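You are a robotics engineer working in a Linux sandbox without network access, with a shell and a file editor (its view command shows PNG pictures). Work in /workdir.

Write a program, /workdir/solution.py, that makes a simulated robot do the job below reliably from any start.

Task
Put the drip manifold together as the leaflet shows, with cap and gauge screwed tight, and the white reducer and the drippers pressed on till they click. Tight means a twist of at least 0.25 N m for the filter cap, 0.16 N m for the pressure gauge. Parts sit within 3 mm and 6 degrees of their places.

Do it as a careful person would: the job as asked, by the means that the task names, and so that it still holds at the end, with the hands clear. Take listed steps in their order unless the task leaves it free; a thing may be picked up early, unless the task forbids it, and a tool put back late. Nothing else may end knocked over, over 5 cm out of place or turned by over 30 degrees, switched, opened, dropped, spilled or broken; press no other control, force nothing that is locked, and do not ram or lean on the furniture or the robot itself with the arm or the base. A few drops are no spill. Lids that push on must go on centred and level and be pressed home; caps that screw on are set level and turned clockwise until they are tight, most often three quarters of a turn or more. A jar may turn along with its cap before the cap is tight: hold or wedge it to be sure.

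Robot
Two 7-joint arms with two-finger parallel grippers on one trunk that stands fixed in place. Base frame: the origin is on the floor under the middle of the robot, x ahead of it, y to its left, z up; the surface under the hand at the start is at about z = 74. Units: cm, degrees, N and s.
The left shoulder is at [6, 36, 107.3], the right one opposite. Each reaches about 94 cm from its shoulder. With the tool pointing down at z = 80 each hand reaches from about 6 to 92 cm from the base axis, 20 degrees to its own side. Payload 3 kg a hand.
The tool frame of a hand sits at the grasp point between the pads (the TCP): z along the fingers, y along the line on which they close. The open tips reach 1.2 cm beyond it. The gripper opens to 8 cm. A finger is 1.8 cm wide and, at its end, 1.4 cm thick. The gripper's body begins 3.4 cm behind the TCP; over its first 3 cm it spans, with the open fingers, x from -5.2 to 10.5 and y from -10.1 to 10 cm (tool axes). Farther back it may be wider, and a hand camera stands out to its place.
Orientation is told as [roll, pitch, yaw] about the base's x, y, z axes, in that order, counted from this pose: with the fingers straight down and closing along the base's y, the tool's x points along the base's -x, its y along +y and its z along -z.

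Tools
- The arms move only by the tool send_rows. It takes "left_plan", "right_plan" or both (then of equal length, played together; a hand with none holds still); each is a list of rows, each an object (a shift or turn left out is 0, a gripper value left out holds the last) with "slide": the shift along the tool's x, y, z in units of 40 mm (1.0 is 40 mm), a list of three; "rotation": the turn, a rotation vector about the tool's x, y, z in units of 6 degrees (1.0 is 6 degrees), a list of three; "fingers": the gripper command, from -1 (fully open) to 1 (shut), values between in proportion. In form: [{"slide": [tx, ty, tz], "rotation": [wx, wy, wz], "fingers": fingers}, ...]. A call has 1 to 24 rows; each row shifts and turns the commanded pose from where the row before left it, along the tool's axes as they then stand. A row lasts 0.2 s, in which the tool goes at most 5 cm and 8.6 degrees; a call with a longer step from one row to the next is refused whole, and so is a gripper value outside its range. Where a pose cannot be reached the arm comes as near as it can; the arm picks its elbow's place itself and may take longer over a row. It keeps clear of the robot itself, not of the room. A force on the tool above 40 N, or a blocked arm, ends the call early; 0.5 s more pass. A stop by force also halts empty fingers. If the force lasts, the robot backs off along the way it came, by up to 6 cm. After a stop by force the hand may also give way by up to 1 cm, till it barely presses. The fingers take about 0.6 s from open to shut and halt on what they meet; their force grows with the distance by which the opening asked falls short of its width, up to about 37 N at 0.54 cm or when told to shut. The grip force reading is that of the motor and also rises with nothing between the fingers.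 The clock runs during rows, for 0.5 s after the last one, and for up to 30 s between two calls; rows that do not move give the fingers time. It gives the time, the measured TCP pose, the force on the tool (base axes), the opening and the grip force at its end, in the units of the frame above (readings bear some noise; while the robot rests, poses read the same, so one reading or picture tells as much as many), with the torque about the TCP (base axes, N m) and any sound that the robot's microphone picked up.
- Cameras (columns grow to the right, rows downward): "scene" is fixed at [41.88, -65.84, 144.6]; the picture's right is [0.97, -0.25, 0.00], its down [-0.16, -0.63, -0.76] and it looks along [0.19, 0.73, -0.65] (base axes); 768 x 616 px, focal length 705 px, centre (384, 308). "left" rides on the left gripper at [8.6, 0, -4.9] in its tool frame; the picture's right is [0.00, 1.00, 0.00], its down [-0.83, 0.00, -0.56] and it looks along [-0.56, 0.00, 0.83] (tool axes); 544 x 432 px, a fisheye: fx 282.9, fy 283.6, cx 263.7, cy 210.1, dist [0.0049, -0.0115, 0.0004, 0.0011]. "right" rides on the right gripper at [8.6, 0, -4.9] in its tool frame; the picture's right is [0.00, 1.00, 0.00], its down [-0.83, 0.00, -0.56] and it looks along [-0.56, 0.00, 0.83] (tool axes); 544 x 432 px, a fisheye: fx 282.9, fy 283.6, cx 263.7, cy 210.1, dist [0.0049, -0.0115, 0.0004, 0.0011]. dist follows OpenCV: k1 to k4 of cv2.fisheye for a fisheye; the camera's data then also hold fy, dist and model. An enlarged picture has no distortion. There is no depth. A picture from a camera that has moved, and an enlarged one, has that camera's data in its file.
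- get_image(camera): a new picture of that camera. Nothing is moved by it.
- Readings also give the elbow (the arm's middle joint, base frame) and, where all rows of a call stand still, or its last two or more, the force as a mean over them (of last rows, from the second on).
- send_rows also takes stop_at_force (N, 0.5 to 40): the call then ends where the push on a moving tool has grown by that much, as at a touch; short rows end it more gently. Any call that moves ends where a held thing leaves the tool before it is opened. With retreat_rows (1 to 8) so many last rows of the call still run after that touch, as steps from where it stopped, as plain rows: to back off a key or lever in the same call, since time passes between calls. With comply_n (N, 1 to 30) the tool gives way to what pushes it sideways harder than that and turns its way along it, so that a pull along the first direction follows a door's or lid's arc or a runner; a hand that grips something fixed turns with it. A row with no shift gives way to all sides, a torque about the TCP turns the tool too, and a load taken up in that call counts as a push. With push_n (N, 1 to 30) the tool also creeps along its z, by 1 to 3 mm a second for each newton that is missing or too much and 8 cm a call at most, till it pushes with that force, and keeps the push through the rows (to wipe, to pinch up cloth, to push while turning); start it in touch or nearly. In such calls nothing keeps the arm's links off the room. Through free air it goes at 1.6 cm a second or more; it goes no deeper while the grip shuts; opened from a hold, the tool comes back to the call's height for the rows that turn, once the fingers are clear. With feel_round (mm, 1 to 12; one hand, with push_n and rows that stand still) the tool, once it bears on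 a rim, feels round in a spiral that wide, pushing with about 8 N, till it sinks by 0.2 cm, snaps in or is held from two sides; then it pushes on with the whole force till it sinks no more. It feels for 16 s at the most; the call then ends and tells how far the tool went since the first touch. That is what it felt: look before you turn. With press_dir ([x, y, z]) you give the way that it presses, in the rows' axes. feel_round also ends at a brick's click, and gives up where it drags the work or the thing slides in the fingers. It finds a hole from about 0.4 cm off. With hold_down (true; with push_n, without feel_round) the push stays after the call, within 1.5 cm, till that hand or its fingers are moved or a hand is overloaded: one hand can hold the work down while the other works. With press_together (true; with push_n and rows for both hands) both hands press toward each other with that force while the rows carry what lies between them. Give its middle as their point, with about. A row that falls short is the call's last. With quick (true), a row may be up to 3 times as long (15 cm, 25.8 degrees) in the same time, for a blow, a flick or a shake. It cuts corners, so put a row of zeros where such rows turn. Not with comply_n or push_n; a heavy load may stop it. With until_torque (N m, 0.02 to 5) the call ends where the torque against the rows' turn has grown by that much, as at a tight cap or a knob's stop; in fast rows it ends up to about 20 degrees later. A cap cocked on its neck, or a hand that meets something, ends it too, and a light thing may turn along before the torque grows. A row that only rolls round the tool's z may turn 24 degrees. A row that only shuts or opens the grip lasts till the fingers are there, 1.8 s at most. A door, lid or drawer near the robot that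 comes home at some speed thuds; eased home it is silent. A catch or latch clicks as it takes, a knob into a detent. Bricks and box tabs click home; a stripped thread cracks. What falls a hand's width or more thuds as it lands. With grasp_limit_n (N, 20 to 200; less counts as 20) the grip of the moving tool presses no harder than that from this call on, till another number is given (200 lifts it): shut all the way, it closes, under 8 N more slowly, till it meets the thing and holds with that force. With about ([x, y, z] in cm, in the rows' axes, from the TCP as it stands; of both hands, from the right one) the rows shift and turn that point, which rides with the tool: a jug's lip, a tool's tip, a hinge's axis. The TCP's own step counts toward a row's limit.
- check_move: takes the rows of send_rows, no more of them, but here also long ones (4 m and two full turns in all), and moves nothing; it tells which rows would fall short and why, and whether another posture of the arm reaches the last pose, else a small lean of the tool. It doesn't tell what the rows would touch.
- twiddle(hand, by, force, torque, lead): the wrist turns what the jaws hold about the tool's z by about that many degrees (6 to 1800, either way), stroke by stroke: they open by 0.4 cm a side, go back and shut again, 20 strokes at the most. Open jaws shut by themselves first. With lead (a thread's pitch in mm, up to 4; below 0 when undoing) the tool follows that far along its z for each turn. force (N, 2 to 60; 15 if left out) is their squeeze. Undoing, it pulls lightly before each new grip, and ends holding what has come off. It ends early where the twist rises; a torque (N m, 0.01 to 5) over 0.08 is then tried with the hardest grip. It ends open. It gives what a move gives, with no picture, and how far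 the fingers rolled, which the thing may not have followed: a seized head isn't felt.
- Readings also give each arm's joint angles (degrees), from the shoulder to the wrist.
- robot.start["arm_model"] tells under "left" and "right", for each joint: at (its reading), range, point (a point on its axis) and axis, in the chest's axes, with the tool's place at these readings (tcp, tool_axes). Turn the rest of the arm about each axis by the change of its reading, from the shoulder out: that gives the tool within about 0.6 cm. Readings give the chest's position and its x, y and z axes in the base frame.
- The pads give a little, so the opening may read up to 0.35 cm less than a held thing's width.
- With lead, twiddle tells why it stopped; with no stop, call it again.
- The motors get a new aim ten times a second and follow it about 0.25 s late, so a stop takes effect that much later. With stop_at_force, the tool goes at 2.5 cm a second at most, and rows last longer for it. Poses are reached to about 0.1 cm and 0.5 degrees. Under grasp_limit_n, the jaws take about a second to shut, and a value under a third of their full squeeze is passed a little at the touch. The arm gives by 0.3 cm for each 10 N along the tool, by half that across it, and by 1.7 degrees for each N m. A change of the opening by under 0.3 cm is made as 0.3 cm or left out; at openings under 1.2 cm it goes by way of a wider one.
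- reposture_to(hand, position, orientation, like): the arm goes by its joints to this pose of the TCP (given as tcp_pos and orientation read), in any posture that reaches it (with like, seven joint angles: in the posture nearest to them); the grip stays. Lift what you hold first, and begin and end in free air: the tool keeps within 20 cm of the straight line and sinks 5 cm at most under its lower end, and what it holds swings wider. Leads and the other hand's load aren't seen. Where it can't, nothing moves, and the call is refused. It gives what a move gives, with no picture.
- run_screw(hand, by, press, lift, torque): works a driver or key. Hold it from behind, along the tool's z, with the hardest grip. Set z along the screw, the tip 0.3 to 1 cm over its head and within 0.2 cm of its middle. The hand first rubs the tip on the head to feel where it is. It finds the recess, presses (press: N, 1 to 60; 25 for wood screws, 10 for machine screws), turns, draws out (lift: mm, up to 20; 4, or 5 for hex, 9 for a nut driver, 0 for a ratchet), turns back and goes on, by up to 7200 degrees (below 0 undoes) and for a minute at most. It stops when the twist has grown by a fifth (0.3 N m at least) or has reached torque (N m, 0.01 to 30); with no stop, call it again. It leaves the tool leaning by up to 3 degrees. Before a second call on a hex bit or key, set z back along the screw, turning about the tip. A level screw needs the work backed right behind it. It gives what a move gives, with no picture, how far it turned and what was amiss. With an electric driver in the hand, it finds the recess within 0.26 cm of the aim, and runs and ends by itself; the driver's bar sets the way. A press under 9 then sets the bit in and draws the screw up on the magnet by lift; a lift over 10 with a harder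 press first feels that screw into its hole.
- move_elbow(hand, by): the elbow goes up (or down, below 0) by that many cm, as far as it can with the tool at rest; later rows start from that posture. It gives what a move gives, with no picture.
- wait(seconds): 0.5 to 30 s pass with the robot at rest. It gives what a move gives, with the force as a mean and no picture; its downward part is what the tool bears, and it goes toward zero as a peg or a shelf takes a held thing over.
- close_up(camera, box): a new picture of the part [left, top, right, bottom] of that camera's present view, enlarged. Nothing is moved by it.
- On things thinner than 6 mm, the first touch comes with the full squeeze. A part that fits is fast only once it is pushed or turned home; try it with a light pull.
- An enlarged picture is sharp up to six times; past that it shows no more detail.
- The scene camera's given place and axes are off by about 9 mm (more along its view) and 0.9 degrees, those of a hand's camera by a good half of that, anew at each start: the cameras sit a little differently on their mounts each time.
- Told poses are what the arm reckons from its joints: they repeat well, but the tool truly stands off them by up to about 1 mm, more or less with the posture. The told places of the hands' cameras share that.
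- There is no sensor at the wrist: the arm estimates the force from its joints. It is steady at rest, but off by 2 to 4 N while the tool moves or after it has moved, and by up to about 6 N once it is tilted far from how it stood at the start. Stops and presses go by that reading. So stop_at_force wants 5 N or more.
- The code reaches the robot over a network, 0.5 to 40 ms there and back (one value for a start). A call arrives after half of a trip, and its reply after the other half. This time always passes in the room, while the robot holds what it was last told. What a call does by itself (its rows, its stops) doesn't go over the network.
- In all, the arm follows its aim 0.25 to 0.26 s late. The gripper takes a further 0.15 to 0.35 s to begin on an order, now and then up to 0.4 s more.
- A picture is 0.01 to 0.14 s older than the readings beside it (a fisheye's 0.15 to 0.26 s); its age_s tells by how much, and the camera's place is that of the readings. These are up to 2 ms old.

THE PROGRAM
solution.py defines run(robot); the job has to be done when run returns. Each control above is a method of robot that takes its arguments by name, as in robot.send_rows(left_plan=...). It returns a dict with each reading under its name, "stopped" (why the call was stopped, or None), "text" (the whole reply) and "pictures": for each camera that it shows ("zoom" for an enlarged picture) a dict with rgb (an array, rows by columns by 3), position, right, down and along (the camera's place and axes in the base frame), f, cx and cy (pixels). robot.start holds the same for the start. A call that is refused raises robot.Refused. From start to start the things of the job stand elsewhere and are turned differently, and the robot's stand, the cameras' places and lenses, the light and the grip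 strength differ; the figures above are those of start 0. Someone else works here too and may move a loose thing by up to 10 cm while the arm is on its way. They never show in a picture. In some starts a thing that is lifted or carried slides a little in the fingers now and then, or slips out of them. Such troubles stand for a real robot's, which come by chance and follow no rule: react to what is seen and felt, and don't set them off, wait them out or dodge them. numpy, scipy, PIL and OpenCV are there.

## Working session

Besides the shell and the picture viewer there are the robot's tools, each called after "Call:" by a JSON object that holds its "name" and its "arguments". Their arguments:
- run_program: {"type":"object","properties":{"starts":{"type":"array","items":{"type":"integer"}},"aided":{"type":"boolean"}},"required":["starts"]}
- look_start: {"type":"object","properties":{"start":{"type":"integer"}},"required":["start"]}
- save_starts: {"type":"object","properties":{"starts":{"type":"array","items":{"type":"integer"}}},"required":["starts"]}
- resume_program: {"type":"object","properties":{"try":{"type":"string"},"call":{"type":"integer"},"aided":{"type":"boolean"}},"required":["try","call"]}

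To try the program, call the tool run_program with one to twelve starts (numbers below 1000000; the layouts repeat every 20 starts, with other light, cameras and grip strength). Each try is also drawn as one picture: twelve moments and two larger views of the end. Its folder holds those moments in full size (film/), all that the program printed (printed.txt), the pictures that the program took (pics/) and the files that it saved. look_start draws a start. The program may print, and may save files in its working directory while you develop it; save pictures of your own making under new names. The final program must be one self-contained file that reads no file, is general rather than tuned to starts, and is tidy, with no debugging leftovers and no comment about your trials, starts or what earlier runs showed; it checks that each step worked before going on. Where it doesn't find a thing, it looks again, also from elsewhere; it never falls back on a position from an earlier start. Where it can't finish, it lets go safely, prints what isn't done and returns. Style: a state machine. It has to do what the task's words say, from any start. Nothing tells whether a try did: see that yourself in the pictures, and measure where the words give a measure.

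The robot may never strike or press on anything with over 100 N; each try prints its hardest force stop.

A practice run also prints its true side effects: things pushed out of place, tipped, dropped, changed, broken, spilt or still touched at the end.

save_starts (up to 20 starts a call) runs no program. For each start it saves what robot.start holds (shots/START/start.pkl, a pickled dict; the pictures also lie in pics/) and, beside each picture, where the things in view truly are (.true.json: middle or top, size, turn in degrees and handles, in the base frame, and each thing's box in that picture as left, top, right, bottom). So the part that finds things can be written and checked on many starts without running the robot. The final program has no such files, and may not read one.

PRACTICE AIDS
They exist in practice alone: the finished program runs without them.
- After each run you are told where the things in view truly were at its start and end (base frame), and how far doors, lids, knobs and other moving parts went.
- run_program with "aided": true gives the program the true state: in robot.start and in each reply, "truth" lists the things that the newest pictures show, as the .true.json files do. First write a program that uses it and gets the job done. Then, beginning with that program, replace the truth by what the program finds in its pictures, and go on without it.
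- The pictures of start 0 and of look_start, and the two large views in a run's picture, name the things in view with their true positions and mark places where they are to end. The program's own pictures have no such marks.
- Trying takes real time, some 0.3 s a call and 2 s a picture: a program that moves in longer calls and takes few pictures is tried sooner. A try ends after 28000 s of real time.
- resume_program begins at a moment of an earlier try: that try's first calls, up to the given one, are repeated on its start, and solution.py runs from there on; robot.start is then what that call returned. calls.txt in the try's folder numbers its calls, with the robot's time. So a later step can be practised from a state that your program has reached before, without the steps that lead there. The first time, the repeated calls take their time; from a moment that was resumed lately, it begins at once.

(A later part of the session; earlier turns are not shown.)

```bash
cd /workdir && ls -la . src src_old exp
```

```text
.:
total 172
drwxr-xr-x 10 agent agent  4096 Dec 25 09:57 .
drwxr-xr-x 22 root  root   4096 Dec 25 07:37 ..
-rw-r--r--  1 agent agent  2285 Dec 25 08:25 dev.py
drwxr-xr-x  2 agent agent  4096 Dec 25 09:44 exp
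-rw-r--r--  1 agent agent   939 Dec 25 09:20 mk.py
-rw-r--r--  1 agent agent   625 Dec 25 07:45 mont.py
drwxr-xr-x  2 agent agent  4096 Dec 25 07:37 pics
drwxr-xr-x 54 agent agent  4096 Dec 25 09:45 runs
drwxr-xr-x 22 agent agent  4096 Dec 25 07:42 shots
-rw-r--r--  1 agent agent   713 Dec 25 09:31 show.py
-rw-r--r--  1 agent agent 59834 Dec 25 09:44 solution.py
drwxr-xr-x  2 agent agent  4096 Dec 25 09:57 src
drwxr-xr-x  2 agent agent  4096 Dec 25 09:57 src_old
drwxr-xr-x  3 agent agent  4096 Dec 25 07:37 start0
-rw-r--r--  1 agent agent  1687 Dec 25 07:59 t1.py
-rw-r--r--  1 agent agent  1426 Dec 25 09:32 t10.py
-rw-r--r--  1 agent agent   844 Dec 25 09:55 t11.py
-rw-r--r--  1 agent agent  2797 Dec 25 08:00 t2.py
-rw-r--r--  1 agent agent  1844 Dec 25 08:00 t3.py
-rw-r--r--  1 agent agent  1062 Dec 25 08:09 t4.py
-rw-r--r--  1 agent agent   364 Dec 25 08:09 t5.py
-rw-r--r--  1 agent agent   420 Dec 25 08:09 t5b.py
-rw-r--r--  1 agent agent   744 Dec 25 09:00 t6.py
-rw-r--r--  1 agent agent   784 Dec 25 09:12 t7.py
-rw-r--r--  1 agent agent   705 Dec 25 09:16 t8.py
-rw-r--r--  1 agent agent  1321 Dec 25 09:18 t9.py
drwxr-xr-x  2 agent agent  4096 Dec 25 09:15 v

exp:
total 52
drwxr-xr-x  2 agent agent 4096 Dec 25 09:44 .
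drwxr-xr-x 10 agent agent 4096 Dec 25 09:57 ..
-rw-r--r--  1 agent agent 1037 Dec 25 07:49 e1.py
-rw-r--r--  1 agent agent 1727 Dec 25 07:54 e2.py
-rw-r--r--  1 agent agent 1734 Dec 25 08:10 e3.py
-rw-r--r--  1 agent agent 2615 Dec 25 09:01 e4.py
-rw-r--r--  1 agent agent 2795 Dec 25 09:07 e5.py
-rw-r--r--  1 agent agent 3557 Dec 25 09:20 e6.py
-rw-r--r--  1 agent agent 5793 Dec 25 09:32 e7.py
-rw-r--r--  1 agent agent 1442 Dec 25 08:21 hook.py
-rw-r--r--  1 agent agent  435 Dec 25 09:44 r1.py
-rw-r--r--  1 agent agent 1066 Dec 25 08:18 tools.py

src:
total 64
drwxr-xr-x  2 agent agent  4096 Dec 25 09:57 .
drwxr-xr-x 10 agent agent  4096 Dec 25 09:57 ..
-rw-r--r--  1 agent agent  4722 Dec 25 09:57 10_geom.py
-rw-r--r--  1 agent agent  9381 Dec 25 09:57 20_view.py
-rw-r--r--  1 agent agent 10112 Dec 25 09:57 30_rig.py
-rw-r--r--  1 agent agent  4607 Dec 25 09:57 40_manifold.py
-rw-r--r--  1 agent agent 15165 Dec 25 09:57 50_things.py

src_old:
total 52
drwxr-xr-x  2 agent agent 4096 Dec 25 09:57 .
drwxr-xr-x 10 agent agent 4096 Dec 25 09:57 ..
-rw-r--r--  1 agent agent 3829 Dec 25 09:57 10_geom.py
-rw-r--r--  1 agent agent 9017 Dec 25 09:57 20_view.py
-rw-r--r--  1 agent agent 7915 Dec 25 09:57 30_rig.py
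-rw-r--r--  1 agent agent 4639 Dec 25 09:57 40_manifold.py
-rw-r--r--  1 agent agent 9908 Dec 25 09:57 50_things.py
```

```bash
cd /workdir && cat src/10_geom.py src/20_view.py
```

```text
"""Puts the drip manifold together as its leaflet shows.

Each part is found by fitting its outline to the hand cameras' pictures. A part that stands is carried
straight to its place; one that lies is picked up crosswise and passed to the other hand, which takes it
along its axis. Job, at the end of the file, is the state machine. Units: cm, degrees, N.
"""
import copy
import enum
import functools
import itertools
import math
from collections import Counter, namedtuple

import cv2
import numpy as np
from scipy.optimize import least_squares
from scipy.spatial.transform import Rotation

# ---------------------------------------------------------------- frames and solids

EX, EY, EZ = np.eye(3)
FINGERS_DOWN = np.diag([-1.0, 1.0, -1.0])


def unit(v):
    return np.asarray(v, float) / np.linalg.norm(v)


def spin(vector):
    """The rotation for a rotation vector in degrees."""
    return cv2.Rodrigues(np.radians(np.asarray(vector, float)))[0]


def turn(axis, degrees):
    return spin(unit(axis) * degrees)


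def heading(v):
    return math.degrees(math.atan2(v[1], v[0]))


def angle_between(a, b):
    return math.degrees(math.atan2(np.linalg.norm(np.cross(a, b)), np.dot(a, b)))


def swing(a, b):
    """The shortest rotation that takes direction a to direction b."""
    axis = np.cross(a, b)
    if np.linalg.norm(axis) < 1e-9:
        return np.eye(3) if np.dot(a, b) > 0 else turn(np.cross(a, [0.3, 0.5, 0.8]), 180)
    return turn(axis, angle_between(a, b))


def aim(yaw=0.0, tilt=0.0, lean=0.0):
    """Tool axes, counted from fingers down; a positive tilt raises the hand's camera."""
    return turn(EZ, yaw) @ FINGERS_DOWN @ turn(EY, tilt) @ turn(EX, lean)


class Frame:
    """A place p and axes R (as columns)."""

    def __init__(self, p=(0, 0, 0), R=None):
        self.p = np.array(p, float)
        self.R = np.eye(3) if R is None else np.array(R, float)

    def __call__(self, points):
        return np.asarray(points, float) @ self.R.T + self.p

    def __matmul__(self, other):
        return Frame(self(other.p), self.R @ other.R)

    def local(self, points):
        return (np.asarray(points, float) - self.p) @ self.R

    def inverse(self):
        return Frame(-self.p @ self.R, self.R.T)

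    def moved(self, shift):
        return Frame(self.p + shift, self.R)

    def slid(self, shift):
        return Frame(self(shift), self.R)

    @property
    def axis(self):
        return self.R[:, 2]


def flat_frame(x, y, z, yaw):
    return Frame((x, y, z), turn(EZ, yaw))


def ring_points(radius, z, at=(0, 0), count=48):
    a = np.arange(count) * 2 * math.pi / count
    return np.c_[at[0] + radius * np.cos(a), at[1] + radius * np.sin(a), np.full(count, float(z))]


def lathe(profile, at=(0, 0)):
    """Points of a convex round solid, from (radius, z) pairs."""
    return np.vstack([ring_points(r, z, at) for r, z in profile])


def corners(low, high):
    return np.array([[x, y, z] for x in (low[0], high[0]) for y in (low[1], high[1])
                     for z in (low[2], high[2])], float)


class Box:
    def __init__(self, frame, low, high):
        low, high = np.array(low, float), np.array(high, float)
        self.frame, self.half = frame.slid((low + high) / 2), abs(high - low) / 2
        self.top = self.frame.p[2] + abs(self.frame.R[2]) @ self.half

    def distance(self, points):
        d = abs(self.frame.local(points)) - self.half
        return np.linalg.norm(np.maximum(d, 0), axis=-1) + np.minimum(d.max(-1), 0)

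    def hides(self, eye, points):
        """Which of the points lie behind the box as seen from the eye."""
        start = self.frame.local(eye)
        way = self.frame.local(points) - start
        way[abs(way) < 1e-9] = 1e-9
        a, b = (-self.half - start) / way, (self.half - start) / way
        enter, leave = np.minimum(a, b).max(-1), np.maximum(a, b).min(-1)
        return (enter < leave) & (enter > 0) & (enter < 1)


class Cylinder(Box):
    def __init__(self, frame, radius, bottom, top):
        super().__init__(frame, (-radius, -radius, bottom), (radius, radius, top))

    def distance(self, points):
        q = self.frame.local(points)
        r, z = np.hypot(q[..., 0], q[..., 1]) - self.half[0], abs(q[..., 2]) - self.half[2]
        return np.hypot(np.maximum(r, 0), np.maximum(z, 0)) + np.minimum(np.maximum(r, z), 0)


def room(points, solids):
    """How far the points stay from the solids."""
    return min((float(solid.distance(points).min()) for solid in solids), default=99.0)


def in_sight(eye, points, solids):
    """Which of the points no solid hides from the eye."""
    seen = np.ones(len(points), bool)
    for solid in solids:
        seen &= ~solid.hides(eye, points)
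    return seen


# ---------------------------------------------------------------- pictures and model fitting

class View:
    """A picture, its camera, and the solids that may hide things in it."""

    def __init__(self, picture, hand=None, screens=()):
        if hand:
            self.hand, self.tool, self.camera = hand, hand.pose, hand.pose @ hand.mount
        else:
            self.hand, self.tool = None, None
            self.camera = Frame(picture["position"], np.c_[picture["right"], picture["down"], picture["along"]])
        self.rgb = picture["rgb"] * np.array(hand.gain if hand else (1, 1, 1), np.float32)
        self.f = np.array([picture["f"], picture.get("fy", picture["f"])])
        self.middle = np.array([picture["cx"], picture["cy"]]) - 0.5
        self.lens = picture["dist"] if picture.get("model") == "fisheye" else None
        self.size = np.array(picture["rgb"].shape[1::-1])
        self.screens = list(screens)
        self.maps = {}

    def screened(self, screens):
        """The same picture with other screens, and with the camera's seat as it is known by now."""
        twin = copy.copy(self)
        twin.screens = list(screens)
        if self.hand:
            twin.camera = self.tool @ self.hand.mount
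        return twin

    def bend(self, a):
        k, s = self.lens, a * a
        return a * (1 + s * (k[0] + s * (k[1] + s * (k[2] + s * k[3]))))

    def pixels(self, q):
        """Pixels of points given in the camera's axes."""
        if self.lens is None:
            return q[..., :2] / np.maximum(q[..., 2:], 1e-3) * self.f + self.middle
        r = np.linalg.norm(q[..., :2], axis=-1, keepdims=True) + 1e-12
        return q[..., :2] / r * self.bend(np.arctan2(r, q[..., 2:])) * self.f + self.middle

    def project(self, points):
        return self.pixels(self.camera.local(points))

    def rays(self, pixels):
        q = (np.asarray(pixels, float) - self.middle) / self.f
        if self.lens is None:
            return np.concatenate([q, np.ones_like(q[..., :1])], -1) @ self.camera.R.T
        r = np.linalg.norm(q, axis=-1, keepdims=True) + 1e-12
        a = r
        for _ in range(3):
            a = a + r - self.bend(a)
        return np.concatenate([q / r * np.sin(a), np.cos(a)], -1) @ self.camera.R.T

    def on_level(self, pixels, z):
        rays = self.rays(pixels)
        return self.camera.p + rays * (z - self.camera.p[2]) / np.minimum(rays[..., 2:], -1e-3)

    def shows(self, points, margin=3):
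        points = np.atleast_2d(points)
        q = self.camera.local(points)
        uv = self.pixels(q)
        seen = (uv > margin).all(-1) & (uv < self.size - 1 - margin).all(-1)
        seen &= q[..., 2] > 0.55 * np.linalg.norm(q, axis=-1)
        return seen & in_sight(self.camera.p, points, self.screens)

    def map(self, colour):
        """How much each pixel has of a colour; over 1 where it clearly has it."""
        if colour not in self.maps:
            r, g, b = cv2.split(cv2.GaussianBlur(self.rgb, (0, 0), 0.7))
            self.maps[colour] = COLOURS[colour](r, g, b, (r + g + b) / 3 + 25).astype(np.float32)
        return self.maps[colour]

    def sample(self, colour, pixels):
        uv = np.asarray(pixels, np.float32).reshape(-1, pixels.shape[-2], 2)
        values = cv2.remap(self.map(colour), uv, None, cv2.INTER_LINEAR, borderMode=cv2.BORDER_REPLICATE)
        return values.reshape(pixels.shape[:-1] + values.shape[2:])


COLOURS = {
    "red": lambda r, g, b, s: (r - 1.5 * g + 0.5 * b) / s / 0.42,
    "green": lambda r, g, b, s: (g - np.maximum(r, b)) / s / 0.24,
    "yellow": lambda r, g, b, s: (np.minimum(r, 1.25 * g) - b - np.maximum(r - 1.6 * g, 0)) / s / 0.62,
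    "blue": lambda r, g, b, s: (b - 0.5 * r - 0.5 * g) / s / 0.27,
    "white": lambda r, g, b, s: (np.minimum(r, b) - 100) / 55,
    "light": lambda r, g, b, s: (s - 75) / 40,
    "dark": lambda r, g, b, s: (110 - s) / 22,
    "warm": lambda r, g, b, s: (r - 0.5 * g - 0.5 * b) / s / 0.1,
    "any": lambda r, g, b, s: 1.5 * np.log(cv2.merge([r, g, b]) + 25),
}

Piece = namedtuple("Piece", "points colour")
Fit = namedtuple("Fit", "x support count error")


class Shape:
    """Convex pieces; their joint outline is what a picture shows. A piece of no colour only hides."""

    def __init__(self, pieces):
        self.pieces = pieces
        self.points = np.vstack([piece.points for piece in pieces])
        self.starts = np.cumsum([0] + [len(piece.points) for piece in pieces])

    def hulls(self, uv):
        return [a + cv2.convexHull(uv[a:b].astype(np.float32), returnPoints=False)[:, 0]
                for a, b in zip(self.starts, self.starts[1:])]

    def outline(self, uv, spacing):
        """For each piece: its colour, samples of its free outline as blends of two points, their normals."""
        hulls = self.hulls(uv)
        sides = [uv[np.roll(h, -1)] - uv[h] for h in hulls]
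        lengths = [np.linalg.norm(s, axis=1) + 1e-9 for s in sides]
        normals = [np.c_[s[:, 1], -s[:, 0]] / n[:, None] for s, n in zip(sides, lengths)]
        for i, (piece, hull) in enumerate(zip(self.pieces, hulls)):
            if piece.colour is None or len(hull) < 3:
                continue
            run = np.r_[0, np.cumsum(lengths[i])]
            at = np.linspace(0, run[-1], int(np.clip(run[-1] / spacing, 12, 90)), endpoint=False)
            side = np.searchsorted(run, at, side="right") - 1
            a, b, t = hull[side], np.roll(hull, -1)[side], ((at - run[side]) / lengths[i][side])[:, None]
            spot = uv[a] * (1 - t) + uv[b] * t + 1.5 * normals[i][side]
            free = np.ones(len(at), bool)
            for j, other in enumerate(hulls):
                if j != i and len(other) > 2:
                    free &= (spot @ normals[j].T - (uv[other] * normals[j]).sum(1)).max(1) > 0.5
            yield piece.colour, a[free], b[free], t[free], normals[i][side][free]


def find_edges(view, colour, spots, normals, reach):
    """Along each normal: how far off the colour ends, and how sharply."""
    steps = np.arange(-reach - 2, reach + 2.1, 0.5)
    lines = spots[:, None] + steps[None, :, None] * normals[:, None]
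    across = normals[:, None, ::-1] * [1, -1]
    values = sum(view.sample(colour, lines + k * across) for k in (-1.0, 0.0, 1.0)) / 3
    drop, steps = values[:, :-6] - values[:, 6:], steps[3:-3]
    if colour == "any":
        drop = np.minimum(np.linalg.norm(drop, axis=-1), 0.5 + 0.2 * np.linalg.norm(drop, axis=-1))
    best = np.clip(np.argmax(drop * (1 - 0.5 * (steps / steps[-1]) ** 2), axis=1), 1, len(steps) - 2)
    before, peak, after = (drop[np.arange(len(best)), best + k] for k in (-1, 0, 1))
    bias = np.clip((after - before) / np.maximum(4 * peak - 2 * before - 2 * after, 1e-6), -1, 1)
    return steps[best] + 0.5 * bias, peak


def fit(shape, place, x, spread, views, reaches):
    """Move the shape's outline onto the edges in the views.

    place(x, view) gives the shape's points in the camera's axes; spread tells how far each of x may be
    off; reaches tells, round by round, how far (cm) edges are looked for.
    """
    x = first = np.array(x, float)
    spread = np.array(spread, float)
    support, count, error = 0.0, 0, 9.0
    for reach in reaches:
        marks, count = [], 0
        for view in views:
            q = place(x, view)
            scale = view.f[0] / np.linalg.norm(q.mean(0))
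            uv, found = view.pixels(q), []
            for colour, a, b, t, normals in shape.outline(uv, max(3.0, 0.1 * scale)):
                spots = q[a] * (1 - t) + q[b] * t
                seen = view.shows(view.camera(spots)) if len(a) else np.zeros(0, bool)
                if seen.any():
                    a, b, t, normals, spots = a[seen], b[seen], t[seen], normals[seen], view.pixels(spots[seen])
                    off, sharp = find_edges(view, colour, spots, normals, max(2.5, round(reach * scale)))
                    weight = np.clip((sharp - 0.1) / 0.25, 0, 1)
                    found.append((a, b, t, normals, (spots * normals).sum(1) + off, weight))
                    count += len(a)
            if found:
                marks.append((view, max(0.7, reach * scale / 6), *map(np.concatenate, zip(*found))))
        if count < 8:
            return Fit(x, 0.0, count, 9.0)

        def misses(x):
            out = []
            for view, _, a, b, t, normals, edge, _ in marks:
                q = place(x, view)
                out.append((view.pixels(q[a] * (1 - t) + q[b] * t) * normals).sum(1) - edge)
            return np.concatenate(out)

        weights = np.concatenate([m[-1] for m in marks])
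        slack = np.concatenate([np.full(len(m[-1]), m[1]) for m in marks])
        here = misses(x)
        slope = np.stack([(misses(x + d) - here) / 1e-3 for d in 1e-3 * np.eye(len(x))], 1)
        step = np.zeros(len(x))
        for soft in (3, 2, 1, 1, 1, 1):
            w = weights / (1 + ((here + slope @ step) / (soft * slack)) ** 2) / slack ** 2 / 4
            normal = slope.T @ (slope * w[:, None]) + np.diag(spread ** -2.0)
            step = -np.linalg.solve(normal, slope.T @ (w * here) + (x - first) / spread ** 2)
        x = x + step
        left = abs(here + slope @ step)
        good = (weights > 0.3) & (left < 2.2 * slack)
        support, error = good.mean(), float(np.sqrt(np.mean(left[good] ** 2))) if good.any() else 9.0
    return Fit(x, support, count, error)
```

```bash
cd /workdir && cat src/30_rig.py src/40_manifold.py
```

```text
# ---------------------------------------------------------------- the robot

TABLE = 74.0
TABLE_COLOUR = np.array([108.0, 123.0, 114.0])
FINGERTIP = 1.2
ARM_SPAN = 71.9
CAMERA = Frame((8.6, 0, -4.86), turn(EY, -34.2) @ turn(EZ, 90))
HAND_BODY = [((-2.2, -10.3, -6.5), (2.2, 10.3, -3.4)), ((-3.1, -10.3, -11.3), (3.1, 10.3, -6.5)),
             ((-5.3, -1.8, -8.4), (-2.2, 1.8, -4.3)), ((7.4, -1.4, -8.8), (11.2, 1.4, -5.1)),
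             ((3.1, -0.7, -10.5), (7.4, 0.7, -7.0)), ((-4.8, -9.5, -16.0), (4.8, 9.5, -11.3)),
             ((-5.5, -5.5, -26.0), (5.5, 5.5, -16.0))]
FINGER = [((-0.6, 0.0, 0.9), (0.6, 1.45, FINGERTIP)), ((-0.9, 0.0, -0.65), (0.9, 1.45, 0.9)),
          ((-1.0, 0.7, -1.7), (1.0, 2.1, -0.65)), ((-1.05, 1.2, -3.4), (1.05, 2.65, -1.7))]


def finger_spans(width):
    return [((low[0], side * (width / 2 + low[1]), low[2]), (high[0], side * (width / 2 + high[1]), high[2]))
            for side in (1, -1) for low, high in FINGER]


def skin(spans, pitch):
    """Points all over the faces of boxes."""
    points = []
    for low, high in spans:
        ticks = [np.linspace(a, b, math.ceil(abs(b - a) / pitch) + 1) for a, b in zip(low, high)]
        grid = np.stack(np.meshgrid(*ticks, indexing="ij"), -1).reshape(-1, 3)
        points.append(grid[(np.isclose(grid, low) | np.isclose(grid, high)).any(1)])
    return np.vstack(points)


BODY_SKIN = np.vstack([skin(HAND_BODY[:1] + HAND_BODY[2:4], 0.9), skin(HAND_BODY[1:2] + HAND_BODY[4:], 2.0)])


@functools.lru_cache(maxsize=None)
def finger_skin(width):
    return skin(finger_spans(width), 0.45)


def hand_solids(pose, width, pad=0.0):
    return [Box(pose, np.minimum(a, b) - pad, np.maximum(a, b) + pad) for a, b in finger_spans(width) + HAND_BODY]


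def hand_room(pose, width, solids, load=()):
    """How far a hand, and the points of its load, stay from the solids; its body wants 0.3 cm more."""
    fingers, body = pose(finger_skin(round(width, 1))), pose(BODY_SKIN)
    if fingers[:, 2].min() < TABLE + 0.04:
        return -1.0
    low = body[:, 2].min()
    near = [solid for solid in solids if solid.distance(pose.p) < 11]
    high = [solid for solid in solids if solid.top > low - 2.5 and solid.distance(pose.slid((0, 0, -8)).p) < 22]
    return min(room(fingers, near), room(body, high) - 0.3, low - TABLE - 0.3,
               room(pose(load), near) if len(load) else 99.0)


def gap_between(a, b):
    return np.linalg.norm(a.p - b.p), math.degrees(Rotation.from_matrix(a.R.T @ b.R).magnitude())


def blend(a, b, t):
    return Frame(a.p + t * (b.p - a.p), a.R @ spin(t * Rotation.from_matrix(a.R.T @ b.R).as_rotvec(degrees=True)))


def facing(target, yaw, tilt, distance):
    """The tool pose whose camera looks at the target."""
    axes = aim(yaw, tilt)
    return Frame(target - axes @ CAMERA((0, 0, distance)), axes)


class Trouble(Exception):
    """A step did not go as planned."""


class Hand:
    """One arm: where it is (pose), where it was told to be (order), and what it holds (load, at held)."""

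    def __init__(self, name, side):
        self.name, self.side = name, side
        self.shoulder = np.array([6.0, 36.0 * side, 107.3])
        self.park = Frame((50, 44 * side, 105), aim())
        self.mount, self.gain, self.manifold = CAMERA, np.ones(3), None
        self.pose = self.order = Frame()
        self.width, self.force, self.moment, self.joints = 8.0, np.zeros(3), np.zeros(3), np.zeros(7)
        self.load, self.held = None, None

    def bearing(self, point):
        return heading(point - self.shoulder)

    def twist(self, pose):
        """The tool's turn about its own z, counted from the middle of what the wrist allows."""
        yaw = heading(-(swing(pose.axis, -EZ) @ pose.R)[:, 0])
        return (yaw - self.bearing(pose.p) + 45 * self.side + 180) % 360 - 180

    def slack(self, pose):
        """By how many cm the arm could stretch farther at this pose."""
        way = pose((0, 0, -20.7)) - self.shoulder
        along = way @ pose.axis
        return ARM_SPAN - math.hypot(along, math.sqrt(max(way @ way - along ** 2, 0)) - 8.8)

    def reaches(self, pose, slack=1.0):
        return slack < self.slack(pose) < 47 and abs(self.twist(pose)) < 146

    def solids(self, pad=0.0):
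        return hand_solids(self.pose, self.width, pad)

    def load_skin(self):
        return self.held(self.load.kind.skin) if self.load else ()

    def path(self, start, goal, step=4.0, sweep=7.5):
        """Poses from start to goal, easing in and out; the wrist turns the way that it is free to."""
        leans = [Rotation.from_matrix(swing(-EZ, f.axis)).as_rotvec(degrees=True) for f in (start, goal)]
        yaws = [self.twist(f) + self.bearing(f.p) - 45 * self.side for f in (start, goal)]
        degrees = math.hypot(np.linalg.norm(leans[1] - leans[0]), yaws[1] - yaws[0])
        count = max(np.linalg.norm(goal.p - start.p) / step, degrees / sweep)
        speeds = np.ones(max(1, math.ceil(count)))
        if count > 1.5:
            speeds = np.r_[0.3, 0.7, speeds[1:], 0.6, 0.2]
        return [Frame(start.p + t * (goal.p - start.p),
                      spin(leans[0] + t * (leans[1] - leans[0])) @ aim(yaws[0] + t * (yaws[1] - yaws[0])))
                for t in np.cumsum(speeds) / speeds.sum()]

    def through(self, goals, step=4.0, sweep=7.5):
        poses = [self.order]
        for goal in goals:
            poses += self.path(poses[-1], goal, step, sweep)
        return poses[1:]


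class Rig:
    """The two arms and their cameras."""

    def __init__(self, robot):
        self.robot = robot
        self.left, self.right = Hand("left", 1), Hand("right", -1)
        self.hands = (self.left, self.right)
        self.sounds = ""
        self.read(robot.start)
        for hand in self.hands:
            hand.order = hand.pose

    def other(self, hand):
        return self.right if hand is self.left else self.left

    def read(self, reply):
        for hand in self.hands:
            axes = Rotation.from_euler("xyz", reply[hand.name + "_orientation"], degrees=True).as_matrix()
            hand.pose = Frame(reply[hand.name + "_tcp_pos"], axes @ FINGERS_DOWN)
            hand.width = reply[hand.name + "_grip_width"]
            hand.force = np.array(reply[hand.name + "_force"])
            hand.moment = np.array(reply[hand.name + "_moment"])
            hand.joints = np.array(reply[hand.name + "_joint angles"])
        self.sounds += str(reply.get("heard") or "")
        return reply.get("stopped")

    def send(self, paths, free=True, **options):
        """Lead one hand or both through poses; gives why they were stopped, or None.

        In free air the readings correct what is known of the order; in touch the arm gives, and they don't.
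        """
        length, stopped = max(map(len, paths.values())), None
        for first in range(0, length, 24):
            plans = {}
            for hand, poses in paths.items():
                rows = plans[hand.name + "_plan"] = []
                for i in range(first, min(first + 24, length)):
                    step, hand.order = hand.order.inverse() @ poses[min(i, len(poses) - 1)], poses[min(i, len(poses) - 1)]
                    rotation = Rotation.from_matrix(step.R).as_rotvec(degrees=True)
                    rows.append({"slide": np.round(step.p / 4, 5).tolist(), "rotation": np.round(rotation / 6, 5).tolist()})
            stopped = self.read(self.robot.send_rows(**plans, **options))
            if stopped or free and any(gap_between(hand.order, hand.pose)[0] > 1.0 for hand in paths):
                break
        for hand in paths:
            shift, degrees = gap_between(hand.order, hand.pose)
            if stopped or free:
                hand.order = blend(hand.order, hand.pose, 1.0 if stopped or shift > 0.15 or degrees > 0.8 else 0.5)
        return stopped

    def move(self, hand, *goals, step=4.0, sweep=7.5, **options):
        """Go through free air, and make sure that the hand got there with its load."""
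        stopped = self.send({hand: hand.through(goals, step, sweep) + [goals[-1]] * 2}, **options)
        self.check_load(hand)
        shift, degrees = gap_between(hand.pose, goals[-1])
        log('move', hand, stopped or '', 'OFF %.2f %.1f' % (shift, degrees) if shift > 0.15 or degrees > 0.8 else '')  #DEV
        if shift > 0.4 or degrees > 2.5:
            raise Trouble(stopped or "the %s arm fell short" % hand.name)

    def feel(self, hand, goal, force=6, step=0.45):
        """Go to the goal or to a touch; gives how far the hand stayed short of it."""
        stopped = self.send({hand: hand.through([goal], step) + [goal]}, free=False, stop_at_force=force)
        log('feel', hand, 'short %.2f' % gap_between(hand.pose, goal)[0], (stopped or '')[:60])  #DEV
        self.check_load(hand)
        return gap_between(hand.pose, goal)[0]

    def check_load(self, hand):
        if hand.load and hand.width < 0.25:
            raise Trouble("the %s slipped out of the fingers" % hand.load.kind.name)

    def grip(self, hand, width, **options):
        row = {"fingers": float(np.clip(1 - width / 4, -1, 1))}
        self.read(self.robot.send_rows(**{hand.name + "_plan": [row]}, **options))
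        log('grip %.1f' % width, hand)  #DEV

    def wait(self, seconds):
        self.read(self.robot.wait(seconds=seconds))

    def view(self, hand, picture, screens=()):
        own = hand.solids(0.08)[:2 * len(FINGER)]
        return View(picture, hand, [*own, *self.other(hand).solids(0.1), *screens])

    def look(self, hand, screens=()):
        return self.view(hand, self.robot.get_image(camera=hand.name)["pictures"][hand.name], screens)

    def zoom(self, hand, points, screens=()):
        """An enlarged picture that holds the points."""
        lens = View(self.robot.start["pictures"][hand.name], hand)
        uv = lens.project(points)
        low, high = np.clip(uv.min(0) - 4, 0, lens.size - 30), np.clip(uv.max(0) + 4, 30, lens.size)
        reply = self.robot.close_up(camera=hand.name, box=[*map(float, low), *map(float, high)])
        return self.view(hand, reply["pictures"]["zoom"], screens)


# ---------------------------------------------------------------- the manifold and the cameras' mounts

SOCKET_TOP = 5.9
SOCKETS = np.array([(x, y, SOCKET_TOP) for x in (2.2, -2.2) for y in (4.2, 0.0, -4.2)])
STUD_Y, HOUSING_Y, NIPPLE_Y = 9.6, 15.8, 21.8
SOCKET_RIM = Shape([Piece(ring_points(1.0, 0), "light")])
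PADS = Shape([Piece(np.vstack([corners((-0.92, 4 * side, -0.495), (0.92, 4.875 * side, 0.865)),
                               corners((-0.585, 4 * side, -0.495), (0.585, 4.875 * side, FINGERTIP))]), "dark")
              for side in (1, -1)])


def level_grid(middle, half, pitch, z):
    xs, ys = (m + np.arange(-round(h / pitch), round(h / pitch) + 1) * pitch for m, h in zip(middle, half))
    return np.stack(np.meshgrid(xs, ys, [z], indexing="ij"), -1)[:, :, 0]


def match_sockets(view, middle, half, yaws, pitch):
    """Where the six light rings show best: (likeness, frame)."""
    grid = level_grid(middle, np.add(half, 6.5), pitch, TABLE + SOCKET_TOP)
    picture = np.clip(view.sample("light", view.project(grid)), -0.5, 3)
    picture[~view.shows(grid.reshape(-1, 3), 0).reshape(picture.shape)] = 1
    patch, best = level_grid((0, 0), (6.5, 6.5), pitch, SOCKET_TOP), (0.0, None)
    for yaw in yaws:
        gap = np.linalg.norm(patch[:, :, None] - SOCKETS @ turn(EZ, yaw).T, axis=-1).min(-1)
        inside = (abs(patch @ turn(EZ, yaw))[..., :2] < (3.5, 5.5)).all(-1)
        pattern = cv2.GaussianBlur(((gap > 0.5) & (gap < 1.0)).astype(np.float32), (0, 0), 0.15 / pitch)
        likeness = cv2.matchTemplate(picture, pattern, cv2.TM_CCOEFF_NORMED, mask=inside.astype(np.float32))
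        likeness[~(abs(likeness) < 1)] = 0
        spot = np.array(np.unravel_index(likeness.argmax(), likeness.shape)) + len(patch) // 2
        if likeness.max() > best[0]:
            best = (float(likeness.max()), flat_frame(*grid[tuple(spot)][:2], TABLE, yaw))
    return best


def yaw_of(frame):
    return heading(frame.R[:, 0])


def socket_marks(view, manifold):
    """The pixels of the sockets' middles in a close view, as (view, socket, pixel)."""
    _, frame = match_sockets(view, manifold.p[:2], (2.5, 2.5), yaw_of(manifold) + np.arange(-3, 4, 1.5), 0.07)
    marks = []
    for socket in SOCKETS if frame else ():
        found = fit(SOCKET_RIM, lambda x, v: v.camera.local(SOCKET_RIM.points * x[2] + frame(socket) + (*x[:2], 0)),
                    (0, 0, 1), (0.3, 0.3, 0.1), [view], (0.3, 0.2, 0.1, 0.06))
        if found.support > 0.75 and found.count > 20 and abs(found.x[2] - 1) < 0.09:
            marks.append((view, socket, view.project(frame(socket) + (*found.x[:2], 0))))
    return marks


def pad_marks(views, mount):
    """The pixels of the open pads' middles in wide views, as (view, place on the tool, pixel)."""
    def seat(x):
        return mount.inverse() @ Frame(x[:3], turn(CAMERA.axis, x[3]))

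    views = [view.screened([]) for view in views]
    found = fit(PADS, lambda x, v: seat(x)(PADS.points), np.zeros(4), (0.3, 0.3, 0.3, 1), views,
                (0.4, 0.3, 0.2, 0.15, 0.1, 0.06))
    if found.support < 0.6:
        return []
    return [(views[0], spot, views[0].pixels(seat(found.x)(spot))) for spot in ((0, 4.4, 0.3), (0, -4.4, 0.3))]


def solve_mount(sockets, pads, manifold):
    """The camera's true seat on the hand and the manifold's frame, with the misfit in cm."""
    views = list({id(view): view for view, _, _ in sockets}.values())
    first = np.r_[np.zeros(6), manifold.p[:2], TABLE, yaw_of(manifold), np.zeros(3 * len(views))]
    spread = np.r_[0.6, 0.6, 0.6, 0.6, 0.6, 0.6, 5, 5, 0.06, 10, np.full(3 * len(views), 0.05)]

    def misses(x):
        mount, frame = CAMERA @ Frame(x[:3], spin(x[3:6])), flat_frame(*x[6:10])
        cameras = [(view.tool @ mount).moved(shift) for view, shift in zip(views, x[10:].reshape(-1, 3))]
        gaps = [(view.pixels(cameras[views.index(view)].local(frame(spot))) - pixel) / view.f * 25
                for view, spot, pixel in sockets]
        gaps += [(view.pixels(mount.local(spot)) - pixel) / view.f * 10 for view, spot, pixel in pads]
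        return np.r_[np.ravel(gaps) / 0.01, (x - first) / spread]

    result = least_squares(misses, first)
    x = result.x
    return CAMERA @ Frame(x[:3], spin(x[3:6])), flat_frame(*x[6:10]), 0.01 * np.std(result.fun[:-len(first)])


def colour_gain(view):
    """Gains that give the table its usual colour."""
    grid = level_grid((55, view.camera.p[1]), (18, 25), 1.0, TABLE).reshape(-1, 3)
    u, v = view.project(grid[view.shows(grid)]).astype(int).T
    return np.clip(TABLE_COLOUR / np.median(view.rgb[v, u], axis=0), 0.6, 1.6)
```

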